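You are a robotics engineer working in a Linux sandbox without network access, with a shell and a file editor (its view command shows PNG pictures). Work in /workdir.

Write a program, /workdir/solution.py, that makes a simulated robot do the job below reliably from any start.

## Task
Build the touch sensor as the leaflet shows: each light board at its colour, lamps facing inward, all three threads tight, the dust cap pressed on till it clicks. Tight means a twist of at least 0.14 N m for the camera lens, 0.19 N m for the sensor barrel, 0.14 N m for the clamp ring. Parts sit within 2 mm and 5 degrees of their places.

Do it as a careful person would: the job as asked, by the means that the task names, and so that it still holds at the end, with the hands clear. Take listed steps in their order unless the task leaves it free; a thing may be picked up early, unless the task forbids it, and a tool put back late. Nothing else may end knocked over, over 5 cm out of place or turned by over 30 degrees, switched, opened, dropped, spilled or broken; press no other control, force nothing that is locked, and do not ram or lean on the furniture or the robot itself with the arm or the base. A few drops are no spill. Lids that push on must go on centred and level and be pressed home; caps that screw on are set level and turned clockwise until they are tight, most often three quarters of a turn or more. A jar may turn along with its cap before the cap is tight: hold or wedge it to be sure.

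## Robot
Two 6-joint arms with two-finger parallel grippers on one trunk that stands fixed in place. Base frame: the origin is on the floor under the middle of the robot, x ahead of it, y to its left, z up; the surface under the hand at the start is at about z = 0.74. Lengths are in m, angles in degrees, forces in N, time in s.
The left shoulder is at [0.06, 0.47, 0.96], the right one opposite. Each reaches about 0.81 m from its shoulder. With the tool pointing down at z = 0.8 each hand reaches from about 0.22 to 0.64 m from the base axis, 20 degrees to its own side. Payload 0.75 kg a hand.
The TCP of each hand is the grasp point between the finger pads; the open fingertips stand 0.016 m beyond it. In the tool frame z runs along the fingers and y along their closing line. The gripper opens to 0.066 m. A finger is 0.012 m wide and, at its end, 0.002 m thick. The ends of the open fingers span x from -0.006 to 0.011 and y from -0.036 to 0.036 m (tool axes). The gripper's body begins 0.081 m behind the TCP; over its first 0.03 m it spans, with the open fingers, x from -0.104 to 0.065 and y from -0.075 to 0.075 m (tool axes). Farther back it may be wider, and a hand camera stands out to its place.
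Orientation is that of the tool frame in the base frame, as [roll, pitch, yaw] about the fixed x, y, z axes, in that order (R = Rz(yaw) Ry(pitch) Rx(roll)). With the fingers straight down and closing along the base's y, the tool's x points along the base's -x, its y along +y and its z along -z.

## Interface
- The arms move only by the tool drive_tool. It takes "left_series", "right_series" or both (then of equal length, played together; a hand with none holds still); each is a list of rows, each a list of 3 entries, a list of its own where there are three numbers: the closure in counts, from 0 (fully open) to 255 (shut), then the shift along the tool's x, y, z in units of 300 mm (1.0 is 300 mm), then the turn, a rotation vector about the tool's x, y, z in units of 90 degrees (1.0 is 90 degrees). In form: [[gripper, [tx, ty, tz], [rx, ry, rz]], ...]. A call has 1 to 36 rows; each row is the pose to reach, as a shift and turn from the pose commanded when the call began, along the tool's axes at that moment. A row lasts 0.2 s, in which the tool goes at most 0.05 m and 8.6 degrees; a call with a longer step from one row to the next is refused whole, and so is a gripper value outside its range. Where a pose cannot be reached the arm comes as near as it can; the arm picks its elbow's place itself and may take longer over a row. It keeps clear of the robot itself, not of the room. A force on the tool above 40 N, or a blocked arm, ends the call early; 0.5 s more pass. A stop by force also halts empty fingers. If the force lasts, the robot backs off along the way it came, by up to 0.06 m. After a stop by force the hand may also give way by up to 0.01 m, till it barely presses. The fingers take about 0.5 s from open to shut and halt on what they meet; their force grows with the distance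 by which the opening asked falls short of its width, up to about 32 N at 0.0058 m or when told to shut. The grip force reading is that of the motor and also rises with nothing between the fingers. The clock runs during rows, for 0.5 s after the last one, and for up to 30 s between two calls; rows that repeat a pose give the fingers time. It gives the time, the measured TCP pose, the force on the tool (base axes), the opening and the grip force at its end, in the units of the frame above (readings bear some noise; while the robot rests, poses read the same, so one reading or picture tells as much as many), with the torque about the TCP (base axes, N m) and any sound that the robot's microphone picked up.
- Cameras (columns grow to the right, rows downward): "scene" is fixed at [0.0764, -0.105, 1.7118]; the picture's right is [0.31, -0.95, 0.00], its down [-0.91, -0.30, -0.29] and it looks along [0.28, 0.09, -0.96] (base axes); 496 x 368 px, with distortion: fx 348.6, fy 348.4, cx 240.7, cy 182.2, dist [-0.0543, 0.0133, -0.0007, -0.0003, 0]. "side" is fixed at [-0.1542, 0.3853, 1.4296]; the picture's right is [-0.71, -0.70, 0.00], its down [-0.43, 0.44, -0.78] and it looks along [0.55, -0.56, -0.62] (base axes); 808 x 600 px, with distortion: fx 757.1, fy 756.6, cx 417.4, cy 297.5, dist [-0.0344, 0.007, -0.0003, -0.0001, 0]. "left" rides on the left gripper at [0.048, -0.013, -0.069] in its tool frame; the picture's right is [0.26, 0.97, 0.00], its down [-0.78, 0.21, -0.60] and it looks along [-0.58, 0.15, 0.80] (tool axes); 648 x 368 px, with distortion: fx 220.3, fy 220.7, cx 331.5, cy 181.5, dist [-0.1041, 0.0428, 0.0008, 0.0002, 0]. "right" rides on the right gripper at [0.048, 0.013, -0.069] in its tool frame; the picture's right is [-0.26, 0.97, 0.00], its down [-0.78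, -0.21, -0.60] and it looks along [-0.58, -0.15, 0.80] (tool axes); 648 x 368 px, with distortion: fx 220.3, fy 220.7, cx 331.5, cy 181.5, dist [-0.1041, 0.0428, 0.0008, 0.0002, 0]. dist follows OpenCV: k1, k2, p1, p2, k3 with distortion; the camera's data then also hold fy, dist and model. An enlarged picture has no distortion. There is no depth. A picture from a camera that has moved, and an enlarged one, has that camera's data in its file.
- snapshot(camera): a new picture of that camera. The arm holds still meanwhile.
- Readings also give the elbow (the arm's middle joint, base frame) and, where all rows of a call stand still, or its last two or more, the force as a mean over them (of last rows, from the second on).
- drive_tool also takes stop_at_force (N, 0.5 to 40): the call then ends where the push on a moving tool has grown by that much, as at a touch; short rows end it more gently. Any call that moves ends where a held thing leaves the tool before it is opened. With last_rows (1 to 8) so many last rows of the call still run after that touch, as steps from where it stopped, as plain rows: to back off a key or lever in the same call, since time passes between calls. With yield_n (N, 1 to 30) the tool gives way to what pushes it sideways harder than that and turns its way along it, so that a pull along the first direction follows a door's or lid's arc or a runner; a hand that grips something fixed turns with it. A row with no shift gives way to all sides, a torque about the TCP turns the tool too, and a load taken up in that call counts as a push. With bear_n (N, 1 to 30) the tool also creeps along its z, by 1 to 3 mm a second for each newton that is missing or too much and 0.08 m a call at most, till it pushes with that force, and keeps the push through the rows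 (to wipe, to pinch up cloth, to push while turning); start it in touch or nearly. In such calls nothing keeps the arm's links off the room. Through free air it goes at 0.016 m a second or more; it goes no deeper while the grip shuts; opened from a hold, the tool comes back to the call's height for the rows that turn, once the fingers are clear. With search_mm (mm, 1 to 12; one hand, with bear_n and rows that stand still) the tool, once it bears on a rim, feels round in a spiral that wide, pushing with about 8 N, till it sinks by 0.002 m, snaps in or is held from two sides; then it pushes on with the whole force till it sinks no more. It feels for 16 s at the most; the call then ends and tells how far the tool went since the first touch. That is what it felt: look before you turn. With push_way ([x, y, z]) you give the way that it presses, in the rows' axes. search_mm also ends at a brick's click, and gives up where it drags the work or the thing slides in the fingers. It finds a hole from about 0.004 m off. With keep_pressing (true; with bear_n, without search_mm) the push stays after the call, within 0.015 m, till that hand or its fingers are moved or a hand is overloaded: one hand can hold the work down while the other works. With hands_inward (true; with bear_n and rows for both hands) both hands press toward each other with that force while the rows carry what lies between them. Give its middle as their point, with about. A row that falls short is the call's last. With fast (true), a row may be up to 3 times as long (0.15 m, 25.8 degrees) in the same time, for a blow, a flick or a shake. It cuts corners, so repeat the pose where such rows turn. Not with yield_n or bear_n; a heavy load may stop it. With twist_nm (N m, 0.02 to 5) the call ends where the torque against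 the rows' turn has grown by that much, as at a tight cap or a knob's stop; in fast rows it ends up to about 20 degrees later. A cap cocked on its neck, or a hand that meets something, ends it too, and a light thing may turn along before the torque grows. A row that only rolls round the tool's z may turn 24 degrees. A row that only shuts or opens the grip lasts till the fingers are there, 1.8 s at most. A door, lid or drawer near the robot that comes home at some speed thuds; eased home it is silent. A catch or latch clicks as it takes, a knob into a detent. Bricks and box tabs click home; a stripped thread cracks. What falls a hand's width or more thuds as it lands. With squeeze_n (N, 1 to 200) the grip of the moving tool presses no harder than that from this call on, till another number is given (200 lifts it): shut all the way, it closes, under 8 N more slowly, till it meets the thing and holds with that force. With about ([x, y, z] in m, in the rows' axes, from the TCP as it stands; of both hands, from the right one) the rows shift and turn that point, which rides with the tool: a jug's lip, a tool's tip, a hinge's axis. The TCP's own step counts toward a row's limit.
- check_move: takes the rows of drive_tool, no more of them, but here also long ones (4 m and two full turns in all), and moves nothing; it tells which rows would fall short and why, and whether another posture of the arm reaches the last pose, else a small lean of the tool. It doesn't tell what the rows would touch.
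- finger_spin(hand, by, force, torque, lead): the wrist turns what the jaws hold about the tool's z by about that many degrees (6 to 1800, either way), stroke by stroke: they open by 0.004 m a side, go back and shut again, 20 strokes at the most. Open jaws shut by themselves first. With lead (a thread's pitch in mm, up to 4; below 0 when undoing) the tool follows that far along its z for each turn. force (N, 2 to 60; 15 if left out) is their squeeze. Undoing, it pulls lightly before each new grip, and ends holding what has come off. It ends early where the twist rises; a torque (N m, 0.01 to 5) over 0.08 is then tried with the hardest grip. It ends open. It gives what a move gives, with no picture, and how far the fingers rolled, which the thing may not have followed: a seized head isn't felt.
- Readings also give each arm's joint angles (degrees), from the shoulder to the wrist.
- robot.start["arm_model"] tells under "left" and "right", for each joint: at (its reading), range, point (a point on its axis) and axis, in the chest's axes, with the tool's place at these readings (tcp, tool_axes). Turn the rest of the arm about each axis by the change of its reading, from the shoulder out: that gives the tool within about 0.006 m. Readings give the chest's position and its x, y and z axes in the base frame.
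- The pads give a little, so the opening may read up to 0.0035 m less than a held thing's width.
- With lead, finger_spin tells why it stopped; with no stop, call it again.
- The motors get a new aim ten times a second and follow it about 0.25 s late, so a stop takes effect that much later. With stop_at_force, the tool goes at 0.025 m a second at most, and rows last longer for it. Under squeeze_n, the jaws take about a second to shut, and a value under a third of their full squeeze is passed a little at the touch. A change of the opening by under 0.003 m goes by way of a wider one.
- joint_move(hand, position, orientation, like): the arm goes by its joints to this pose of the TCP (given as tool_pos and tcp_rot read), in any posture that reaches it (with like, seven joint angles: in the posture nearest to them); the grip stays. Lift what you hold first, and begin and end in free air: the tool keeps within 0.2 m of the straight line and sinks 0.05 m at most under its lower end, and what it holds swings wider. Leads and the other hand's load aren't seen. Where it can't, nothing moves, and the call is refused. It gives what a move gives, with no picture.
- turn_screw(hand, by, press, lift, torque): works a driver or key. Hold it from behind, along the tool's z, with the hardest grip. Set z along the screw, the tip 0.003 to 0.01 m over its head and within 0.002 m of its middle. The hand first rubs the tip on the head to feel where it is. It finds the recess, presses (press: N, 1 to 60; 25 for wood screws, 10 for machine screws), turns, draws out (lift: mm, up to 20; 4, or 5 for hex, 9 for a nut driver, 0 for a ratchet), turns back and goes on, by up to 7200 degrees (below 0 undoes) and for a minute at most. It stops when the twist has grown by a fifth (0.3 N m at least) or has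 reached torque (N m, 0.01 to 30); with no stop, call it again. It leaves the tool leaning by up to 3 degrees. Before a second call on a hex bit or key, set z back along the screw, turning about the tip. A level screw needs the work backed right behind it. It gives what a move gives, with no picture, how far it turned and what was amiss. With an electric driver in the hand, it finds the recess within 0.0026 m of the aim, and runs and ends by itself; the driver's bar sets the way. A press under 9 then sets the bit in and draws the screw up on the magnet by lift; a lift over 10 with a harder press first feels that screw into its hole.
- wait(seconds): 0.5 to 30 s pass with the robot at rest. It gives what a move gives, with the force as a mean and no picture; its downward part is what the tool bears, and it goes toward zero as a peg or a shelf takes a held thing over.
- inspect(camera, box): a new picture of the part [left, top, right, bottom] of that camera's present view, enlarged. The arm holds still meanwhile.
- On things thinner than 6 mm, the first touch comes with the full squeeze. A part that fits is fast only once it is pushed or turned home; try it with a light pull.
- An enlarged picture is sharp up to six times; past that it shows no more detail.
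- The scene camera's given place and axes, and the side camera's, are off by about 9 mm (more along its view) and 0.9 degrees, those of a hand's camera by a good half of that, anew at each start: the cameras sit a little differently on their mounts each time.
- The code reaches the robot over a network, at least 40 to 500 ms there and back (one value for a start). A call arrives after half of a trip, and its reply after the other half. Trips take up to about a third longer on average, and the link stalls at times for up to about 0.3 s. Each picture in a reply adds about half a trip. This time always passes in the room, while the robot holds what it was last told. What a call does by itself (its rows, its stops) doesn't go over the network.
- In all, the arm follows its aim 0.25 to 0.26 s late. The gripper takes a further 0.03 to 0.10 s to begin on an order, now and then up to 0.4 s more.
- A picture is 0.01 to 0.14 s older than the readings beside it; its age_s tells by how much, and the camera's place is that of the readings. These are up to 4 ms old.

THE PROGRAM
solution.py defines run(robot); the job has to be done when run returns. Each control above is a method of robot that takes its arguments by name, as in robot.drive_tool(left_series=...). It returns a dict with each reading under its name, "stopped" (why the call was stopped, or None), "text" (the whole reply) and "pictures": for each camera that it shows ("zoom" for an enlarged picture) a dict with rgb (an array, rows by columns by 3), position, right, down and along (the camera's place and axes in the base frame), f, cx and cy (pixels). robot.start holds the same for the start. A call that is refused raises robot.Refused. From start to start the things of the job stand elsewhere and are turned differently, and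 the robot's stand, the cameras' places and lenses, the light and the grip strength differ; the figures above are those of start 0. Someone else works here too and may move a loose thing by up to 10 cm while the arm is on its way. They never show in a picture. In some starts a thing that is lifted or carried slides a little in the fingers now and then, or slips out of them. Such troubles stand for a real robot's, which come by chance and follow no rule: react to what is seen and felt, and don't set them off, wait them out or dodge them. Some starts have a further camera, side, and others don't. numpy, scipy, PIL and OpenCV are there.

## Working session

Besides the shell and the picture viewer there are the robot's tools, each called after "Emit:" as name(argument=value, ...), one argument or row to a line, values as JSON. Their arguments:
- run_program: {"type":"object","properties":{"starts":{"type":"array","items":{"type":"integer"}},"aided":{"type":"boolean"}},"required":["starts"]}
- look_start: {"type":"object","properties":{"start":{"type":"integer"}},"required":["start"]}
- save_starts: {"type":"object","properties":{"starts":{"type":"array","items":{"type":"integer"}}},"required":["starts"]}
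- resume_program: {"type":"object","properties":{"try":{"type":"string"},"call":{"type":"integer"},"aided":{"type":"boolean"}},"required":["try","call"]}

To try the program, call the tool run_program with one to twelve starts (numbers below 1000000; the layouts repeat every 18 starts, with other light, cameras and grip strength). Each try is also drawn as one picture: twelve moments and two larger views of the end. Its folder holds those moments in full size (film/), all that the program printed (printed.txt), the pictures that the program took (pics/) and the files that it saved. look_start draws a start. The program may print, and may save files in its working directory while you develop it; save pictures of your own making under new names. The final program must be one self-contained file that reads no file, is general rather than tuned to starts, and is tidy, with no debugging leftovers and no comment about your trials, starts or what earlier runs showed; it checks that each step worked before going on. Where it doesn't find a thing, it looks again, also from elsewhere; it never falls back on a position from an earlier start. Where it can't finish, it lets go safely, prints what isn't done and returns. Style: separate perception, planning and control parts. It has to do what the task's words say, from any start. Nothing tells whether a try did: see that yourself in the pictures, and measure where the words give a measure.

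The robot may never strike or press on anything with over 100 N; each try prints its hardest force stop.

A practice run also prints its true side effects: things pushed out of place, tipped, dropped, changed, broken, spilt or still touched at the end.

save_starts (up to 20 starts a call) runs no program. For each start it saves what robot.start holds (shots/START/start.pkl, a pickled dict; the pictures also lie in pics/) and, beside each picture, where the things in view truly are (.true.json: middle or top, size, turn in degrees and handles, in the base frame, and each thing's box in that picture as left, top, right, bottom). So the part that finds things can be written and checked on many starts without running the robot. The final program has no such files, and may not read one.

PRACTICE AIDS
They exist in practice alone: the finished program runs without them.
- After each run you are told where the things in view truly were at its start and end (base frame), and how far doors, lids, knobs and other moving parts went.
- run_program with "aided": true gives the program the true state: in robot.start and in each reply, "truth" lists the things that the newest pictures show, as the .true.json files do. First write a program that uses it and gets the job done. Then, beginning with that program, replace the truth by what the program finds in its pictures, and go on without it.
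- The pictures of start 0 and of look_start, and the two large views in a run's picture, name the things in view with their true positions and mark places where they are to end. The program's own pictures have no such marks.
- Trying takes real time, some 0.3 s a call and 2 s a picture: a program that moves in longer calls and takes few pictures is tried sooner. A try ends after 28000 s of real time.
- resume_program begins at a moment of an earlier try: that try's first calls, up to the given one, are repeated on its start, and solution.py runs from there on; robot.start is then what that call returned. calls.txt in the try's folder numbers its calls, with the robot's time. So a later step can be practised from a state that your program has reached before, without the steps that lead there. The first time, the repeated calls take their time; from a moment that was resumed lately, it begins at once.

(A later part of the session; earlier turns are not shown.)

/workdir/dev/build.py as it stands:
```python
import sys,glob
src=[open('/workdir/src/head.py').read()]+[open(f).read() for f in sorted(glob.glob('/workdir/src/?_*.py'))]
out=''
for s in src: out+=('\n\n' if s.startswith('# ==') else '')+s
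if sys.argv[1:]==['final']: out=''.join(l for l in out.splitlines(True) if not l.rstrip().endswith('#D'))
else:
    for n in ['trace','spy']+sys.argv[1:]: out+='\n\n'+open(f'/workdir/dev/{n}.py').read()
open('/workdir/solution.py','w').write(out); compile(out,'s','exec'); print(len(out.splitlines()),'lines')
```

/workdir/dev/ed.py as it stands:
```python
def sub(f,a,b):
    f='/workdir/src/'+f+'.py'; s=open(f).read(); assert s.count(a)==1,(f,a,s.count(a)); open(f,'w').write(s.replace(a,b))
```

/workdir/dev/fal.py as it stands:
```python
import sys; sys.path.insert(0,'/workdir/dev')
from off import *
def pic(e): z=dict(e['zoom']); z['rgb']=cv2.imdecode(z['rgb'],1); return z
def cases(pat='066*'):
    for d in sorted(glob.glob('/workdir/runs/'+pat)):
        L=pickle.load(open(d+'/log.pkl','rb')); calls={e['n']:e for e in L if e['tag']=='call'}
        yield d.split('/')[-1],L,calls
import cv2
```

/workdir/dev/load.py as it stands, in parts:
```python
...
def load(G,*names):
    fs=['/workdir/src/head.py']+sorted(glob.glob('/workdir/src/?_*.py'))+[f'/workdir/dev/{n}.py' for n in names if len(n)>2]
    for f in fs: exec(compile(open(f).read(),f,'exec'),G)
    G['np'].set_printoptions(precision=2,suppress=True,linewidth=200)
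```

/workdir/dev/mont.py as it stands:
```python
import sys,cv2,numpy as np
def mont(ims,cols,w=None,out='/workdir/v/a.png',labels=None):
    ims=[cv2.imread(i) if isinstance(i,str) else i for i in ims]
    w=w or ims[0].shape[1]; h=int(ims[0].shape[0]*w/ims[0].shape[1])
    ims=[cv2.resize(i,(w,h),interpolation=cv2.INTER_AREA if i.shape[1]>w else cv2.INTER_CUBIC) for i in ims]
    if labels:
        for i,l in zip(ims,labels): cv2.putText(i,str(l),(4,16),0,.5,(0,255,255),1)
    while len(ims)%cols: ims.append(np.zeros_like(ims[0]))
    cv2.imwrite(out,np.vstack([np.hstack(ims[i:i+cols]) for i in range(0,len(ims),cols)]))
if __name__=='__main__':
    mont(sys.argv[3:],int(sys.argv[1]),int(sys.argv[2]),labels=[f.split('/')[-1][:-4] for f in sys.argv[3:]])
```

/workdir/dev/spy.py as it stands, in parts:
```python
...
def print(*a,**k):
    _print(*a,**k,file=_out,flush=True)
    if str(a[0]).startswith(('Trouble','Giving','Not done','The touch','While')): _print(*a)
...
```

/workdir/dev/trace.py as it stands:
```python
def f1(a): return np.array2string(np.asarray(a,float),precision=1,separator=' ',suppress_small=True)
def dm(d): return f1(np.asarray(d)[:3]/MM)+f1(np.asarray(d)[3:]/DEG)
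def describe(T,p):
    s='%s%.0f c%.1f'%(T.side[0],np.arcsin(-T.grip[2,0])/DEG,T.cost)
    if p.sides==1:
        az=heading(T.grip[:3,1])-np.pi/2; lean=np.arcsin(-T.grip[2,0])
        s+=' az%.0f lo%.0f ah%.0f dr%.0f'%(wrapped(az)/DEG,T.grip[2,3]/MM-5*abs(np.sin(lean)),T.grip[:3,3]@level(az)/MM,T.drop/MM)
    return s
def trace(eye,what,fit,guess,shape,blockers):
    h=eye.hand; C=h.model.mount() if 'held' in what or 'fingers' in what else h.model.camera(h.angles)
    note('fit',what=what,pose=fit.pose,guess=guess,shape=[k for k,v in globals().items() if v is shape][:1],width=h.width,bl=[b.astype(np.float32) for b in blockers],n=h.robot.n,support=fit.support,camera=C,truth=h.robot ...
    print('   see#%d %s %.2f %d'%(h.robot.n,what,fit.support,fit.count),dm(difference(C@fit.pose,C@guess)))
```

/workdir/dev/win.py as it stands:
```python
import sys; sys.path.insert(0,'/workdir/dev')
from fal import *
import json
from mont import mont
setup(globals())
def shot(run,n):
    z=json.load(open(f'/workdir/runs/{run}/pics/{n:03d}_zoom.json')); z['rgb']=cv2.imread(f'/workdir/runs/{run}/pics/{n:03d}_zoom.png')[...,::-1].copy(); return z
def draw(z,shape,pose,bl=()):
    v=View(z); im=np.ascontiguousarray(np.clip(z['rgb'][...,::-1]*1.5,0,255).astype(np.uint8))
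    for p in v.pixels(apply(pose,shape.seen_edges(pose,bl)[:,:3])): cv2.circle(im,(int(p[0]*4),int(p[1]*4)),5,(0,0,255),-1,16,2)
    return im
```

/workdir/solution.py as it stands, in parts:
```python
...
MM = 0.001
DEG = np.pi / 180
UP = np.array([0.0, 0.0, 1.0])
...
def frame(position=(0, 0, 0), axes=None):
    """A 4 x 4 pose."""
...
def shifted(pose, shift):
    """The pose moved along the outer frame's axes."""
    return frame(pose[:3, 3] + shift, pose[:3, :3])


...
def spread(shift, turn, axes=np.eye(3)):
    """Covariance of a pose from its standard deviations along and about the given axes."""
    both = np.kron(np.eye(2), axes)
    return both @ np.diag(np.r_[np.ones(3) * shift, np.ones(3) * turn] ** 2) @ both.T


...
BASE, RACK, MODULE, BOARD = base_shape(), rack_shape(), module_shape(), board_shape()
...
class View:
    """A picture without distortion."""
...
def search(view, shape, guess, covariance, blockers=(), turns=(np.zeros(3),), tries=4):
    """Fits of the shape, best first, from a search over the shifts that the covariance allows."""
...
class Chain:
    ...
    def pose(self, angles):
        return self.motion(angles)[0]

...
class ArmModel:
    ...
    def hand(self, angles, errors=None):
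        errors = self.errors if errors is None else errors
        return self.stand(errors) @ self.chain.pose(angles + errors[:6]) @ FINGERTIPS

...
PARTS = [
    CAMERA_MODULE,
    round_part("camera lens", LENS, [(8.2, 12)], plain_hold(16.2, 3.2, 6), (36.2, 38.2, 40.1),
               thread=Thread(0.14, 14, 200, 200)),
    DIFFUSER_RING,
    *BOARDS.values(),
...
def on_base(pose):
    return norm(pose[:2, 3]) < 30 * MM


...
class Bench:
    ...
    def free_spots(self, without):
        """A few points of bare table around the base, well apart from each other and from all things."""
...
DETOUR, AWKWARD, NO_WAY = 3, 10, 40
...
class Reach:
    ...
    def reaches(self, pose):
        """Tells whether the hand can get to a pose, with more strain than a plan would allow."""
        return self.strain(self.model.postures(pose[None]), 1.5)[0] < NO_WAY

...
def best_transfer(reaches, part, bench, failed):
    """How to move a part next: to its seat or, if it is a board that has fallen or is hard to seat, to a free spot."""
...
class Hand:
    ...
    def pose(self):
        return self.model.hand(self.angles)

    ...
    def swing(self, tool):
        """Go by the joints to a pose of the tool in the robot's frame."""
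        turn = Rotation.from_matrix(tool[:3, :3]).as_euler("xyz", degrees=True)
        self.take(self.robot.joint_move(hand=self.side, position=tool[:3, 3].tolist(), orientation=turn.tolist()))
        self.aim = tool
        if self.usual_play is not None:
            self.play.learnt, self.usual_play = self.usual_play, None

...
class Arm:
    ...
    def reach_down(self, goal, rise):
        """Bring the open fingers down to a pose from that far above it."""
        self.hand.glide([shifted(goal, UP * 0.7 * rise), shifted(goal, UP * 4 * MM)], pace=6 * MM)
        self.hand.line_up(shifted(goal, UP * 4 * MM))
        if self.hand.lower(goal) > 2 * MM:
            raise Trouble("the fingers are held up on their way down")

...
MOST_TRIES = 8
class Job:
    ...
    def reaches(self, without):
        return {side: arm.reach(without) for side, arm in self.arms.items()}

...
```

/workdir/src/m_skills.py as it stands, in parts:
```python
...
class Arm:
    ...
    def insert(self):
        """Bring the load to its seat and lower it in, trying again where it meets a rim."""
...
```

```bash
cd /workdir; cat > /tmp/q.py <<'EOF'
import sys; sys.path.insert(0,'/workdir/dev')
exec(open('/workdir/dev/win.py').read())
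np.set_printoptions(precision=1,suppress=True,linewidth=200)
for s,rng in ((7,range(103,113)),(7,range(142,152)),(7,range(156,166)),(10,range(105,114)),(20,range(107,115)),(12,range(123,131))):
    L=pickle.load(open(f'/workdir/runs/068_start{s}/log.pkl','rb')); C={e['n']:e for e in L if e['tag']=='call'}
    print('==',s)
    for n in rng:
        e=C[n]; r=e['r']
        if e['name']!='drive_tool': continue
        print(n,len(e['args'].get('left_series',[])),np.array(r['left_tool_pos'])*1e3,np.array(r['left_tcp_rot']),np.array(r['left_wrist_force']),np.array(r['left_joint angles']),'%.0f'%(r['left_grip_width']*1e3),[l[:90] for l in r['text'].split('\n') if not l.startswith(('left','right','t:','chest','truth'))])
EOF
timeout 100 python3 /tmp/q.py; grep -h -E "^PLACE|put back|gripped|Trouble" runs/068_start{14,16,21,23,17}/out.txt | cut -c1-120 | grep -v "^PLACE.*18.3\]" | head -70
```

```text
== 7
104 1 [433.6 101.9 787.2] [-177.7    6.8  107.2] [-0.4 -1.1  3. ] [ 42.5  43.3   0.   77.1   6.6  55.1 -34. ] 26 []
105 8 [434.1 102.2 764.4] [-177.9    6.4  107.8] [-4.3  4.8  4.9] [ 42.6  45.9   0.   77.1   6.2  52.6 -33.3] 26 []
106 2 [434.7 101.7 762.1] [-178.1    6.6  107.8] [0.  0.8 5.1] [ 42.6  46.1   0.   77.1   6.2  52.2 -33.3] 26 []
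107 3 [435.1 100.5 759.9] [-178.2    6.8  107.8] [ 4.4 -2.3  5.4] [ 42.7  46.4   0.   77.1   6.2  51.6 -33.3] 26 []
108 2 [434.6 100.4 759.5] [-178.2    6.8  107.7] [ 5.  -3.   8.1] [ 42.8  46.4   0.   77.2   6.2  51.5 -33.3] 26 []
109 1 [434.7 100.4 759.4] [-178.3    6.9  107.7] [ 12.  -10.4   9. ] [ 42.7  46.4   0.   77.2   6.2  51.4 -33.4] 26 []
110 1 [434.6 100.6 759.5] [-178.4    7.2  107.7] [ 14.3 -12.9   7.7] [ 42.7  46.2   0.   77.7   6.3  50.8 -33.4] 26 []
111 1 [431.4 100.1 759.3] [-178.     7.   107.6] [-4.1  1.1  7.2] [ 42.9  46.1   0.   77.8   6.7  51.2 -33.6] 15 []
112 9 [432.2 101.5 780.3] [-177.9    6.7  107.8] [-1.7  1.6 -9.7] [ 42.8  43.9   0.   77.6   6.4  54.  -33.2] 15 []
== 7
143 1 [270.9  33.9 788.3] [-178.8   36.9 -146.9] [-2.8 18.4  3.4] [ 77.7  47.8   0.   76.6 -36.4  73.  126.8] 26 []
144 9 [271.6  36.7 768.8] [ 179.4   37.1 -146.6] [-3.7 13.8  5.4] [ 77.4  50.8   0.   74.9 -35.7  73.4 127.3] 26 []
145 5 [272.   35.8 768.5] [ 179.7   37.  -146.5] [-3.   7.   4.9] [ 77.4  50.8   0.   74.9 -35.8  73.3 127.4] 26 []
146 6 [272.   35.7 768.3] [ 179.7   37.  -146.5] [-0.4  4.3  3. ] [ 77.4  50.9   0.   74.8 -35.8  73.2 127.4] 26 []
147 6 [271.9  35.6 768.2] [ 179.7   37.  -146.5] [-0.7  4.6  2.2] [ 77.4  50.9   0.   74.8 -35.8  73.2 127.4] 26 []
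148 6 [271.8  36.2 768.5] [ 179.3   37.1 -146.9] [-3.5 15.1  3.9] [ 77.4  50.9   0.   74.8 -35.8  73.5 127.1] 26 []
149 7 [271.4  36.1 768.9] [ 179.3   37.2 -146.8] [-2.3 12.8  3.7] [ 77.5  50.9   0.   74.7 -35.8  73.6 127.2] 26 []
150 4 [271.4  35.9 768.9] [ 179.3   37.2 -146.8] [-1.5 12.1  4.3] [ 77.5  50.9   0.   74.7 -35.8  73.6 127.2] 26 []
151 7 [271.   31.8 800.1] [ 179.6   37.  -146.6] [-1.1  2.3 -8.5] [ 77.5  47.8   0.   73.9 -35.   76.6 125. ] 26 []
== 7
157 1 [271.7  28.1 807.4] [178.  -26.8  34.8] [ 2.2 -7.   4.1] [ 74.7  42.9   0.   77.9 -27.9  69.1 -58.6] 26 []
158 15 [272.   27.6 799.3] [177.6 -26.6  34.6] [-0.8  5.2  8.5] [ 74.7  43.6   0.   78.4 -28.2  67.7 -58.2] 26 []
159 13 [270.3  32.9 832.7] [179.4 -27.1  33.6] [  4.2 -14.6  -6.1] [ 74.7  40.    0.   78.  -27.3  72.5 -61.2] 26 []
160 6 [270.9  33.7 863.5] [179.2 -27.2  33.4] [ 0.   1.3 -8.9] [ 74.7  37.    0.   77.1 -27.   75.8 -63.2] 26 []
161 5 [270.6  23.8 891.6] [176.9 -25.4  32.7] [-1.   2.8 -8.8] [ 74.6  34.5   0.   75.2 -25.9  76.5 -65.9] 26 []
162 18 [268.4  36.2 907.5] [-178.7  -27.3   32.4] [  3.5 -14.3  -1.9] [ 74.6  34.3   0.   73.  -25.8  83.4 -67.2] 26 []
163 36 [269.   33.5 871.7] [179.3 -26.7  33.5] [ 0.8 -4.7  5.8] [ 74.7  36.3   0.   76.6 -26.3  76.8 -63.8] 26 []
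164 36 [269.4  31.8 817.5] [179.3 -26.8  33.5] [ 1.4 -5.2  4.9] [ 74.7  41.5   0.   78.3 -27.3  70.6 -60.5] 26 []
165 30 [269.4  32.1 799.5] [179.3 -26.8  33.3] [-1.9  9.6  9.4] [ 74.7  43.3   0.   78.8 -27.7  68.5 -59.4] 26 []
== 10
106 1 [497.9 141.4 785.1] [179.3 -28.8 -20.4] [-0.4  1.5  4.5] [  40.    37.9    0.    93.9  -23.5   22.3 -140.8] 26 []
107 9 [507.7 143.2 766.5] [178.1 -29.8 -19.4] [-2.7  1.5  3.3] [  38.9   40.9    0.    92.9  -24.8   18.8 -139.4] 26 []
108 13 [497.9 143.6 763.5] [179.3 -28.2 -20.9] [ 6.5 -4.3 -9.5] [  39.6   40.6    0.    93.7  -24.    20.2 -140.7] 26 []
109 6 [499.3 141.9 762.5] [178.8 -28.7 -20.6] [-6.2  5.3  7.4] [  39.7   40.9    0.    93.6  -24.5   19.5 -140. ] 26 []
110 5 [499.6 140.9 759. ] [178.7 -29.  -20.5] [-8.2  8.3  8.2] [  39.7   41.4    0.    93.5  -25.3   18.8 -139.1] 26 []
111 2 [500.4 140.5 759.3] [178.6 -29.2 -20.5] [-8.5  7.7  9.8] [  39.7   41.5    0.    93.5  -25.7   18.5 -138.7] 26 []
112 2 [501.3 139.7 759.1] [178.5 -29.5 -20.6] [-4.8  4.1  9.7] [  39.7   41.6    0.    93.4  -26.1   18.1 -138.4] 26 []
113 9 [500.4 140.9 776.6] [178.6 -29.1 -20.4] [ 12.5  -9.4 -10.5] [  39.7   39.2    0.    93.7  -23.2   20.5 -141.2] 26 []
== 20
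108 1 [384.7  -5.3 788.6] [-178.1   27.3  132.1] [ 2.8 -3.4  4.5] [56.3 41.5  0.  85.2 -4.5 26.1 11.5] 26 []
109 8 [384.7  -5.4 770.4] [-178.2   27.4  132. ] [-4.6  7.7  5.8] [56.4 43.7  0.  85.2 -5.  23.9 12. ] 26 []
110 4 [384.5  -5.1 769.2] [-178.2   27.3  132.1] [-6.8 12.3  5.2] [56.4 43.8  0.  85.2 -5.2 23.9 12.2] 26 []
111 4 [384.6  -5.1 768.6] [-178.2   27.3  132.3] [-4.6  7.2  9.9] [56.4 43.9  0.  85.1 -5.4 23.8 12.7] 26 []
112 3 [384.8  -5.3 768.5] [-178.1   27.4  132.5] [-4.1  6.8 16. ] [56.4 43.9  0.  85.1 -5.7 23.7 13.1] 26 []
113 10 [383.   -4.3 791. ] [-178.4   26.9  132.1] [ 5.1 -7.9 -7.9] [56.5 41.1  0.  85.2 -5.1 26.9 12.2] 26 []
114 1 [382.8  -5.2 791.6] [-178.    27.   132.3] [ 6.1 -9.  -7.8] [56.5 41.1  0.  85.2 -4.6 26.8 11.9] 66 []
== 12
123 12 [290.9  35.6 806.1] [ 178.3   61.6 -152.7] [-0.4  8.2  8.8] [ 81.5  56.3   0.   69.4 -55.3  88.5 129.7] 15 []
125 13 [289.5  36.9 801.3] [ 174.9   60.1 -156.4] [ -0.9 -11.3   8.6] [ 81.4  56.    0.   70.2 -54.2  87.4 128. ] 15 []
126 12 [290.4  37.9 815.2] [ 178.8   59.2 -151.9] [  2.7 -23.5  -9.5] [ 81.1  53.7   0.   71.2 -53.5  87.4 129. ] 15 []
127 5 [290.1  40.1 816.8] [ 178.1   59.6 -152. ] [  1.6 -11.7  -5.8] [ 81.   53.7   0.   71.2 -53.5  88.1 129. ] 15 []
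128 5 [290.3  40.9 816.7] [ 177.4   59.7 -152.7] [-0.8  3.4 -3.5] [ 81.   53.7   0.   71.4 -53.5  88.1 128.7] 15 []
129 6 [290.7  40.4 817. ] [ 177.1   59.6 -153.2] [  0.8 -15.4  -7. ] [ 81.   53.6   0.   71.4 -53.6  88.  128.4] 15 []
130 27 [293.9  36.4 799.3] [ 178.5   59.5 -152.5] [-2.6 18.4 11.5] [ 80.8  56.1   0.   70.  -54.2  86.5 129.6] 15 []
  gripped 2.0 20.0
  gripped 15.0 19.1
PLACE blue light board l-46 c2.2 az-90 lo14 ah-0 dr0 [-164.7   60.    -0. ] [ 0. -0.  1.] t 208
  gripped 3.4 20.9
   put back [ 1.3 -0.8  2.1][ 0.2 -0.5 -0. ]
  gripped 2.0 20.6
PLACE red light board l35 c14.4 az-90 lo22 ah-0 dr0 [-152.7    7.3    8. ] [-0.  1. -0.] t 374
Trouble: the fingers are held up on their way down.
PLACE red light board l-44 c16.2 az90 lo21 ah-0 dr0 [-177.8   -7.2    8. ] [-0.  1. -0.] t 433
  gripped 3.1 19.9
   put back [ 1.2 -2.7  1.3][-0.2 -0.2 -0.2]
PLACE red light board l-46 c1.1 az90 lo14 ah-1 dr0 [-164.5   80.    -0. ] [-0. -0.  1.] t 538
  gripped 3.4 33.2
   put back [ 1.9 -0.4  1.9][ 0.1 -0.2  0.1]
PLACE red light board l55 c1.1 az-179 lo14 ah-2 dr0 [-164.5   80.    -0. ] [-0. -0.  1.] t 616
  gripped 15.0 18.0
   put back [ 1.  -0.7  1.2][ 0.6  0.1 -0.1]
PLACE red light board l60 c3.4 az-178 lo13 ah-1 dr0 [-164.5   80.    -0. ] [0. 0. 1.] t 701
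  gripped 15.0 19.4
   put back [ 0.9 -0.2  1. ][0.5 0.4 0. ]
PLACE red light board l-50 c3.8 az2 lo14 ah2 dr0 [-164.5   80.     0. ] [0. 0. 1.] t 780
  gripped 15.0 19.3
   put back [ 2.  -0.7  1.9][-0.  -0.3  0. ]
  gripped 15.0 19.2
  gripped 15.0 18.9
  gripped 2.1 20.2
Trouble: no hand can take the green light board to its place.
Trouble: no hand can take the green light board to its place.
Trouble: no hand can take the green light board to its place.
Trouble: no hand can take the green light board to its place.
PLACE blue light board l-39 c6.7 az-179 lo14 ah4 dr0 [-161.2   64.1   -0. ] [ 0. -0.  1.] t 450
  gripped 15.3 17.9
   put back [-0.3 -1.3  2.2][-0.1  0.3  0.3]
  gripped 15.0 18.4
  gripped 15.2 19.6
  gripped 3.0 18.2
PLACE red light board l89 c4.5 az-179 lo17 ah1 dr0 [-155.3  -37.4    2.7] [1. 0. 0.] t 208
  gripped 15.0 17.8
   put back [ 0.8 -0.8  1.9][-0.1 -0.3 -0.1]
PLACE red light board r-45 c1.9 az-0 lo14 ah2 dr0 [-167.9  -30.1    0. ] [ 0. -0.  1.] t 308
Trouble: the fingers are held up on their way down.
PLACE red light board r55 c1.7 az180 lo14 ah-2 dr0 [-167.9  -30.1   -0. ] [-0. -0.  1.] t 359
Trouble: the fingers are held up on their way down.
PLACE red light board r-45 c2.0 az0 lo14 ah2 dr0 [-167.9  -30.1   -0. ] [-0. -0.  1.] t 401
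Trouble: the fingers are held up on their way down.
PLACE red light board r55 c2.1 az180 lo14 ah-2 dr0 [-167.9  -30.1   -0. ] [-0. -0.  1.] t 483
Trouble: the fingers are held up on their way down.
PLACE blue light board l65 c8.4 az90 lo13 ah2 dr0 [-168.3   69.9    0. ] [ 0. -0.  1.] t 594
  gripped 3.2 30.0
   put back [   9.4 -135.8   78.7][-20.4  -1.7   1.5]
Trouble: the blue light board is not where it was set down.
PLACE blue light board r59 c8.7 az179 lo13 ah-1 dr0 [-127.5 -110.     0. ] [ 0. -0.  1.] t 1504
  gripped 15.2 18.7
   put back [-0.8  1.   1.2][0.1 0.1 0.3]
PLACE blue light board r-45 c2.2 az2 lo14 ah2 dr0 [-127.5 -110.     0. ] [0. 0. 1.] t 1601
  gripped 15.0 19.0
   put back [2.3 0.2 2.9][-0.3 -0.5  0.1]
  gripped 15.0 17.8
  gripped 15.2 19.4
  gripped 14.9 19.9
PLACE red light board r-49 c1.0 az179 lo14 ah3 dr0 [ -74.8 -180.     0. ] [ 0. -0.  1.] t 202
  gripped 15.2 17.9
   put back [1.6 1.8 1.7][ 0.8 -0.3  0.1]
  gripped 15.2 19.8
Trouble: the green light board is not found.
Trouble: the green light board is not found.
Trouble: the green light board is not found.
Trouble: the green light board is not found.
  gripped 15.1 18.5
  gripped 3.2 19.9
```

```bash
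cd /workdir; grep -B22 "^ValueError" runs/068_start13/out.txt | cut -c1-150 | grep -E "File|see|PLACE|grip" ; grep -n -B12 -A6 "for d in np.arange(-levels" src/*.py | cut -c1-150; grep -h "travel#" runs/068_start13/out.txt | tail -2; sed -n 1,12p runs/067_start72/calls.txt | cut -c1-200; grep -h "travel#" runs/0[56][0-7]_start*/out.txt | python3 -c "
import sys,re,numpy as np
a=np.array([float(re.findall(r'\[([^\]]*)\]',l)[-1].split()[0]) for l in sys.stdin]); print(len(a),np.percentile(a,[50,90,99,99.7,100]),(a>68).sum(),(a>72).sum())"; python3 - <<'EOF'
import pickle
L=pickle.load(open('/workdir/runs/068_start7/log.pkl','rb')) if 0 else None
import glob
s=pickle.load(open(glob.glob('/workdir/shots/*/start.pkl')[0],'rb')); print([(j['range']) for j in s['arm_model']['left']['joints']] if 'joints' in s['arm_model']['left'] else s['arm_model']['left'].keys())
EOF
cat src/head.py; grep -n "def search" -A32 src/c_vision.py | head -80
```

```text
  File "solution.py", line 2429, in fetch
  File "solution.py", line 2038, in pick
  File "solution.py", line 2005, in locate
  File "solution.py", line 1428, in standing
  File "solution.py", line 1412, in fit_part
  File "solution.py", line 504, in search
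src/c_vision.py-131-    axes = np.c_[sideways, np.cross(ray, sideways), ray]
src/c_vision.py-132-    local = axes.T @ covariance[:3, :3] @ axes
src/c_vision.py-133-    extent = 2.5 * np.sqrt(np.diag(local)[:2])
src/c_vision.py-134-    stride = max(1.5 * pixel, extent.max() / 30)
src/c_vision.py-135-    grid = np.stack(np.meshgrid(*(np.arange(-int(e / stride), int(e / stride) + 1) * stride
src/c_vision.py-136-                                  for e in extent)), axis=-1).reshape(-1, 2)
src/c_vision.py-137-    flat = np.linalg.inv(local[:2, :2])
src/c_vision.py-138-    grid = grid[((grid @ flat) * grid).sum(axis=1) < 2.6 ** 2]
src/c_vision.py-139-    slope = flat @ local[:2, 2]
src/c_vision.py-140-    depth = np.sqrt(max(local[2, 2] - slope @ local[:2, 2], 0))
src/c_vision.py-141-    levels = min(3, int(2 * depth / (0.03 * guess[2, 3])))
src/c_vision.py-142-    shifts = np.vstack([np.c_[grid, grid @ slope + d]
src/c_vision.py:143:                        for d in np.arange(-levels, levels + 1) * 2 * depth / max(levels, 1)]) @ axes.T
src/c_vision.py-144-    field = view.edge_field(stride / pixel)
src/c_vision.py-145-    starts = []
src/c_vision.py-146-    for turn in turns:
src/c_vision.py-147-        pose = nudged(guess, np.r_[0, 0, 0, turn])
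src/c_vision.py-148-        scores = best_shifts(view, shape, pose, shifts, field, blockers)
src/c_vision.py-149-        for _ in range(tries):
  travel#359 left [ -5.9 124.6 -30.4][  6.  -55.1  71.4] [ 77.   57.   68.9 -44.9  91.3 158.6]
  travel#362 left [ -1.2 120.4  -6.8][-11.5 -17.9  59.5] [ 77.1  57.4  69.1 -44.8  91.1 158.6]
1 2.6 s joint_move
2 5.0 s joint_move
3 5.2 s inspect
4 5.6 s inspect
5 5.9 s inspect
6 6.2 s inspect
7 6.5 s inspect
8 6.8 s inspect
9 7.1 s inspect
10 7.4 s inspect
11 14.1 s joint_move
12 21.1 s drive_tool
631 [44.    55.6   67.81  71.033 71.8  ] 7 0
dict_keys(['at', 'range', 'point', 'axis', 'slides', 'tcp', 'tool_axes'])
"""Builds the touch sensor: finds each part, sets it on the base, screws the threads tight and presses the cap on.

The file runs from geometry over perception, kinematics and planning to control and the job itself.
"""
import itertools
import re
from dataclasses import dataclass
from functools import partial

import cv2
import numpy as np
from scipy import ndimage
from scipy.spatial import ConvexHull
from scipy.spatial.transform import Rotation
126:def search(view, shape, guess, covariance, blockers=(), turns=(np.zeros(3),), tries=4):
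127-    """Fits of the shape, best first, from a search over the shifts that the covariance allows."""
128-    ray = unit(guess[:3, 3])
129-    pixel = guess[2, 3] / view.focal
130-    sideways = unit(np.cross(ray, [0, 1, 0]))
131-    axes = np.c_[sideways, np.cross(ray, sideways), ray]
132-    local = axes.T @ covariance[:3, :3] @ axes
133-    extent = 2.5 * np.sqrt(np.diag(local)[:2])
134-    stride = max(1.5 * pixel, extent.max() / 30)
135-    grid = np.stack(np.meshgrid(*(np.arange(-int(e / stride), int(e / stride) + 1) * stride
136-                                  for e in extent)), axis=-1).reshape(-1, 2)
137-    flat = np.linalg.inv(local[:2, :2])
138-    grid = grid[((grid @ flat) * grid).sum(axis=1) < 2.6 ** 2]
139-    slope = flat @ local[:2, 2]
140-    depth = np.sqrt(max(local[2, 2] - slope @ local[:2, 2], 0))
141-    levels = min(3, int(2 * depth / (0.03 * guess[2, 3])))
142-    shifts = np.vstack([np.c_[grid, grid @ slope + d]
143-                        for d in np.arange(-levels, levels + 1) * 2 * depth / max(levels, 1)]) @ axes.T
144-    field = view.edge_field(stride / pixel)
145-    starts = []
146-    for turn in turns:
147-        pose = nudged(guess, np.r_[0, 0, 0, turn])
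148-        scores = best_shifts(view, shape, pose, shifts, field, blockers)
149-        for _ in range(tries):
150-            best = int(scores.argmax())
151-            starts.append((scores[best], shifted(pose, shifts[best])))
152-            scores[np.linalg.norm(shifts - shifts[best], axis=1) < 4 * stride] = -2
153-    starts.sort(key=lambda start: -start[0])
154-    reach = int(np.clip(2 * stride / pixel, 5, 10))
155-    fits = [refine(view, shape, guess, covariance, blockers, (reach, reach, 4, 3, 2), pose)
156-            for _, pose in starts[:tries]]
157-    return sorted(fits, key=lambda fit: -fit.merit)
158-
--
160:def search_clear(view, shape, guess, covariance, blockers=(), turns=(np.zeros(3),), tries=4):
161-    """The same for a thing of clear plastic, whose faint edges must show in the blueness as well."""
162-    blueness, fits = view.blueness(), []
163-    for picture in (view, blueness):
164-        for rough in search(picture, shape, guess, covariance, blockers, turns, tries):
165-            fit = refine(view, shape, guess, covariance, blockers, (3, 2), rough.pose)
166-            check = refine(blueness, shape, fit.pose, spread(0.1 * MM, 0.1 * DEG), blockers, (2,))
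167-            fits.append(Fit(fit.pose, fit.covariance, 0.75 * (fit.support + check.support), fit.count))
168-    return sorted(fits, key=lambda fit: -fit.merit)
169-
170-
171-def enlarged(robot, camera, centre=None, radius=None):
172-    """A picture that just holds a ball, given in the camera's frame, or else the whole view."""
173-    lens = robot.start["pictures"][camera]
174-    size = np.array(lens["rgb"].shape[1::-1], float)
175-    middle, half = size / 2, size / 2
176-    if centre is not None:
177-        flat = centre[:2] / max(centre[2], 1e-3)
178-        square = min(flat @ flat, 2.5)
179-        bend = 1 + lens["dist"][0] * square + lens["dist"][1] * square ** 2 if "dist" in lens else 1
180-        height = lens["f"] * radius / max(centre[2], radius) * np.sqrt(1 + square)
181-        half = size * np.clip(height / size[1], 1 / 12, 1 / 2)
182-        middle = np.clip(np.array([lens["cx"], lens["cy"]]) + lens["f"] * bend * flat, half, size - half)
183-    box = np.r_[np.floor(middle - half), np.ceil(middle + half)].clip(0, np.tile(size, 2))
184-    return View(robot.inspect(camera=camera, box=box.astype(int).tolist())["pictures"]["zoom"])
```

```bash
cd /workdir; cat > /tmp/e2.py <<'EOF'
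import sys; sys.path.insert(0,'/workdir/dev')
from ed import sub
sub('c_vision','''    pixel = guess[2, 3] / view.focal
    sideways''','''    ahead = max(guess[2, 3], 10 * MM)
    pixel = ahead / view.focal
    sideways''')
sub('c_vision','(0.03 * guess[2, 3])','(0.03 * ahead)')
sub('h_planning','''        """The cost of coming near a joint's end, a straight elbow or a straight wrist."""''','''        """The cost of coming near a joint's end, the trunk, a straight elbow or a straight wrist."""''')
sub('h_planning','''        elbow = (angles''','''        room[:, 0] = np.minimum(room[:, 0], (SWING_TO_TRUNK - angles[:, 0]) / DEG)
        elbow = (angles''')
sub('h_planning','TRAVEL_ROOM = 14 * MM\n','TRAVEL_ROOM = 14 * MM\nSWING_TO_TRUNK = 76 * DEG\n')
sub('h_planning','''    if part.colour and (fallen or options[0].cost > 2 * AWKWARD) and (spots := bench.free_spots(part)):
''','''    hard = fallen or options[0].cost > (NO_WAY if on_base(start) else 2 * AWKWARD)
    if part.colour and hard and (spots := bench.free_spots(part)):
''')
sub('m_skills','''        self.reach_down(place @ grip, rise)
        if hold.dip:''','''        self.reach_down(shifted(place @ grip, UP * hold.dip), rise)
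        if hold.dip:''')
sub('m_skills','''                hand.swing(hand.chain.pose(hand.angles - hand.usual_play.mean(axis=0)))
''','''                with suppress(hand.robot.Refused):
                    hand.swing(hand.chain.pose(hand.angles - hand.usual_play.mean(axis=0)))
''')
sub('head','from dataclasses','from contextlib import suppress\nfrom dataclasses')
sub('n_job','''        for _ in range(MOST_TRIES):
            transfer = best_transfer''','''        while len(self.failed_picks[part]) < 2 * MOST_TRIES:
            transfer = best_transfer''')
sub('n_job','''does not stay upright")

    def place''','''has been taken up too often")

    def place''')
EOF
python3 /tmp/e2.py && python3 dev/build.py final && awk 'length>120' solution.py; grep -n "print(" solution.py; grep -h "^PLACE.*board" runs/06[0-5]_start*/out.txt | grep -oE " c[0-9.]+" | sort -k1.3n | tail -3; cat > /tmp/s7.py <<'EOF'
import sys,time; sys.path.insert(0,'/workdir/dev')
exec(open('/workdir/dev/win.py').read())
exec(open('/workdir/dev/trace.py').read())
for i,(name,L,calls) in enumerate(cases()):
    if i%2!=int(sys.argv[1]) or i>7: continue
    job=U(gzip.open(glob.glob(f'/workdir/runs/{name}/keep_*.pkl')[0],'rb')).load()[-1]; B=job.bench; B.clearings=[]; out=[]
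    for p in PARTS:
        if p in B.places:
            T=best_transfer(job.reaches(p),p,B,[]); out.append(T and '%s%.1f'%(T.side[0],T.cost))
    print(name,out)
# a shape behind the camera must not crash the search
e=[e for e in L if e['tag']=='lying'][0]; v=View(pic(calls[e['n']]))
for z in (-0.05,0.0,0.004):
    for sh in (BOARD,BASE): print('%.2f'%search(v,sh,frame((0.05,0.02,z)),spread(.004,.05))[0].support,end=' ')
EOF
(OMP_NUM_THREADS=1 timeout 100 python3 /tmp/s7.py 0 > /tmp/o0.txt 2>&1 &  OMP_NUM_THREADS=1 timeout 100 python3 /tmp/s7.py 1 > /tmp/o1.txt 2>&1; wait); cat /tmp/o0.txt /tmp/o1.txt
```

```text
2519 lines
2496:                print(f"Trouble: {trouble}.")
2517:        print("Not done:", "; ".join(undone) + ".")
2519:        print("The touch sensor is built.")
 c11.8
066_start0 ['l3.4', 'r0.2', 'r0.2', 'r4.2', 'l2.0', 'r1.7', 'r0.2', 'r0.2', 'r0.2']
066_start11 ['l0.1', 'l1.5', 'l0.1', 'l0.0', 'l0.1', 'l0.6', 'r0.8', 'l0.6', 'r0.8']
066_start3 ['r0.7', 'l0.3', 'r0.4', 'l1.6', 'l0.3', 'r0.3', 'r0.3', 'r0.3', 'r0.3']
066_start5 ['r0.6', 'l0.4', 'l0.2', 'l0.1', 'l0.4', 'r0.3', 'r0.3', 'r0.3', 'r0.3']
0.00 0.00 0.00 0.00 0.00 0.00 066_start1 ['r0.1', 'r0.1', 'l2.1', 'l1.4', 'r0.3', 'r0.0', 'r0.0', 'r0.1']
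066_start2 ['l0.7', 'r0.3', 'l1.7', 'l1.5', 'l0.3', 'l0.2', 'r0.3', 'r0.4', 'r0.3']
066_start4 ['l6.7', 'l1.9', 'l1.7', 'l5.3', 'l1.9', 'r1.4', 'r1.4', 'r1.6', 'r1.4']
066_start6 ['l1.4', 'l1.1', 'l0.8', 'l2.8', 'l1.1', 'l0.8', 'r3.3', 'r5.2', 'r3.2']
0.00 0.00 0.00 0.00 0.00 0.00 
```

```bash
cd /workdir; cp solution.py old/final_3.py; rm -rf old/src_final_3; cp -r src old/src_final_3; python3 -c "import ast;ast.parse(open('solution.py').read())"; grep -c "#D" solution.py
```

```text
0
```

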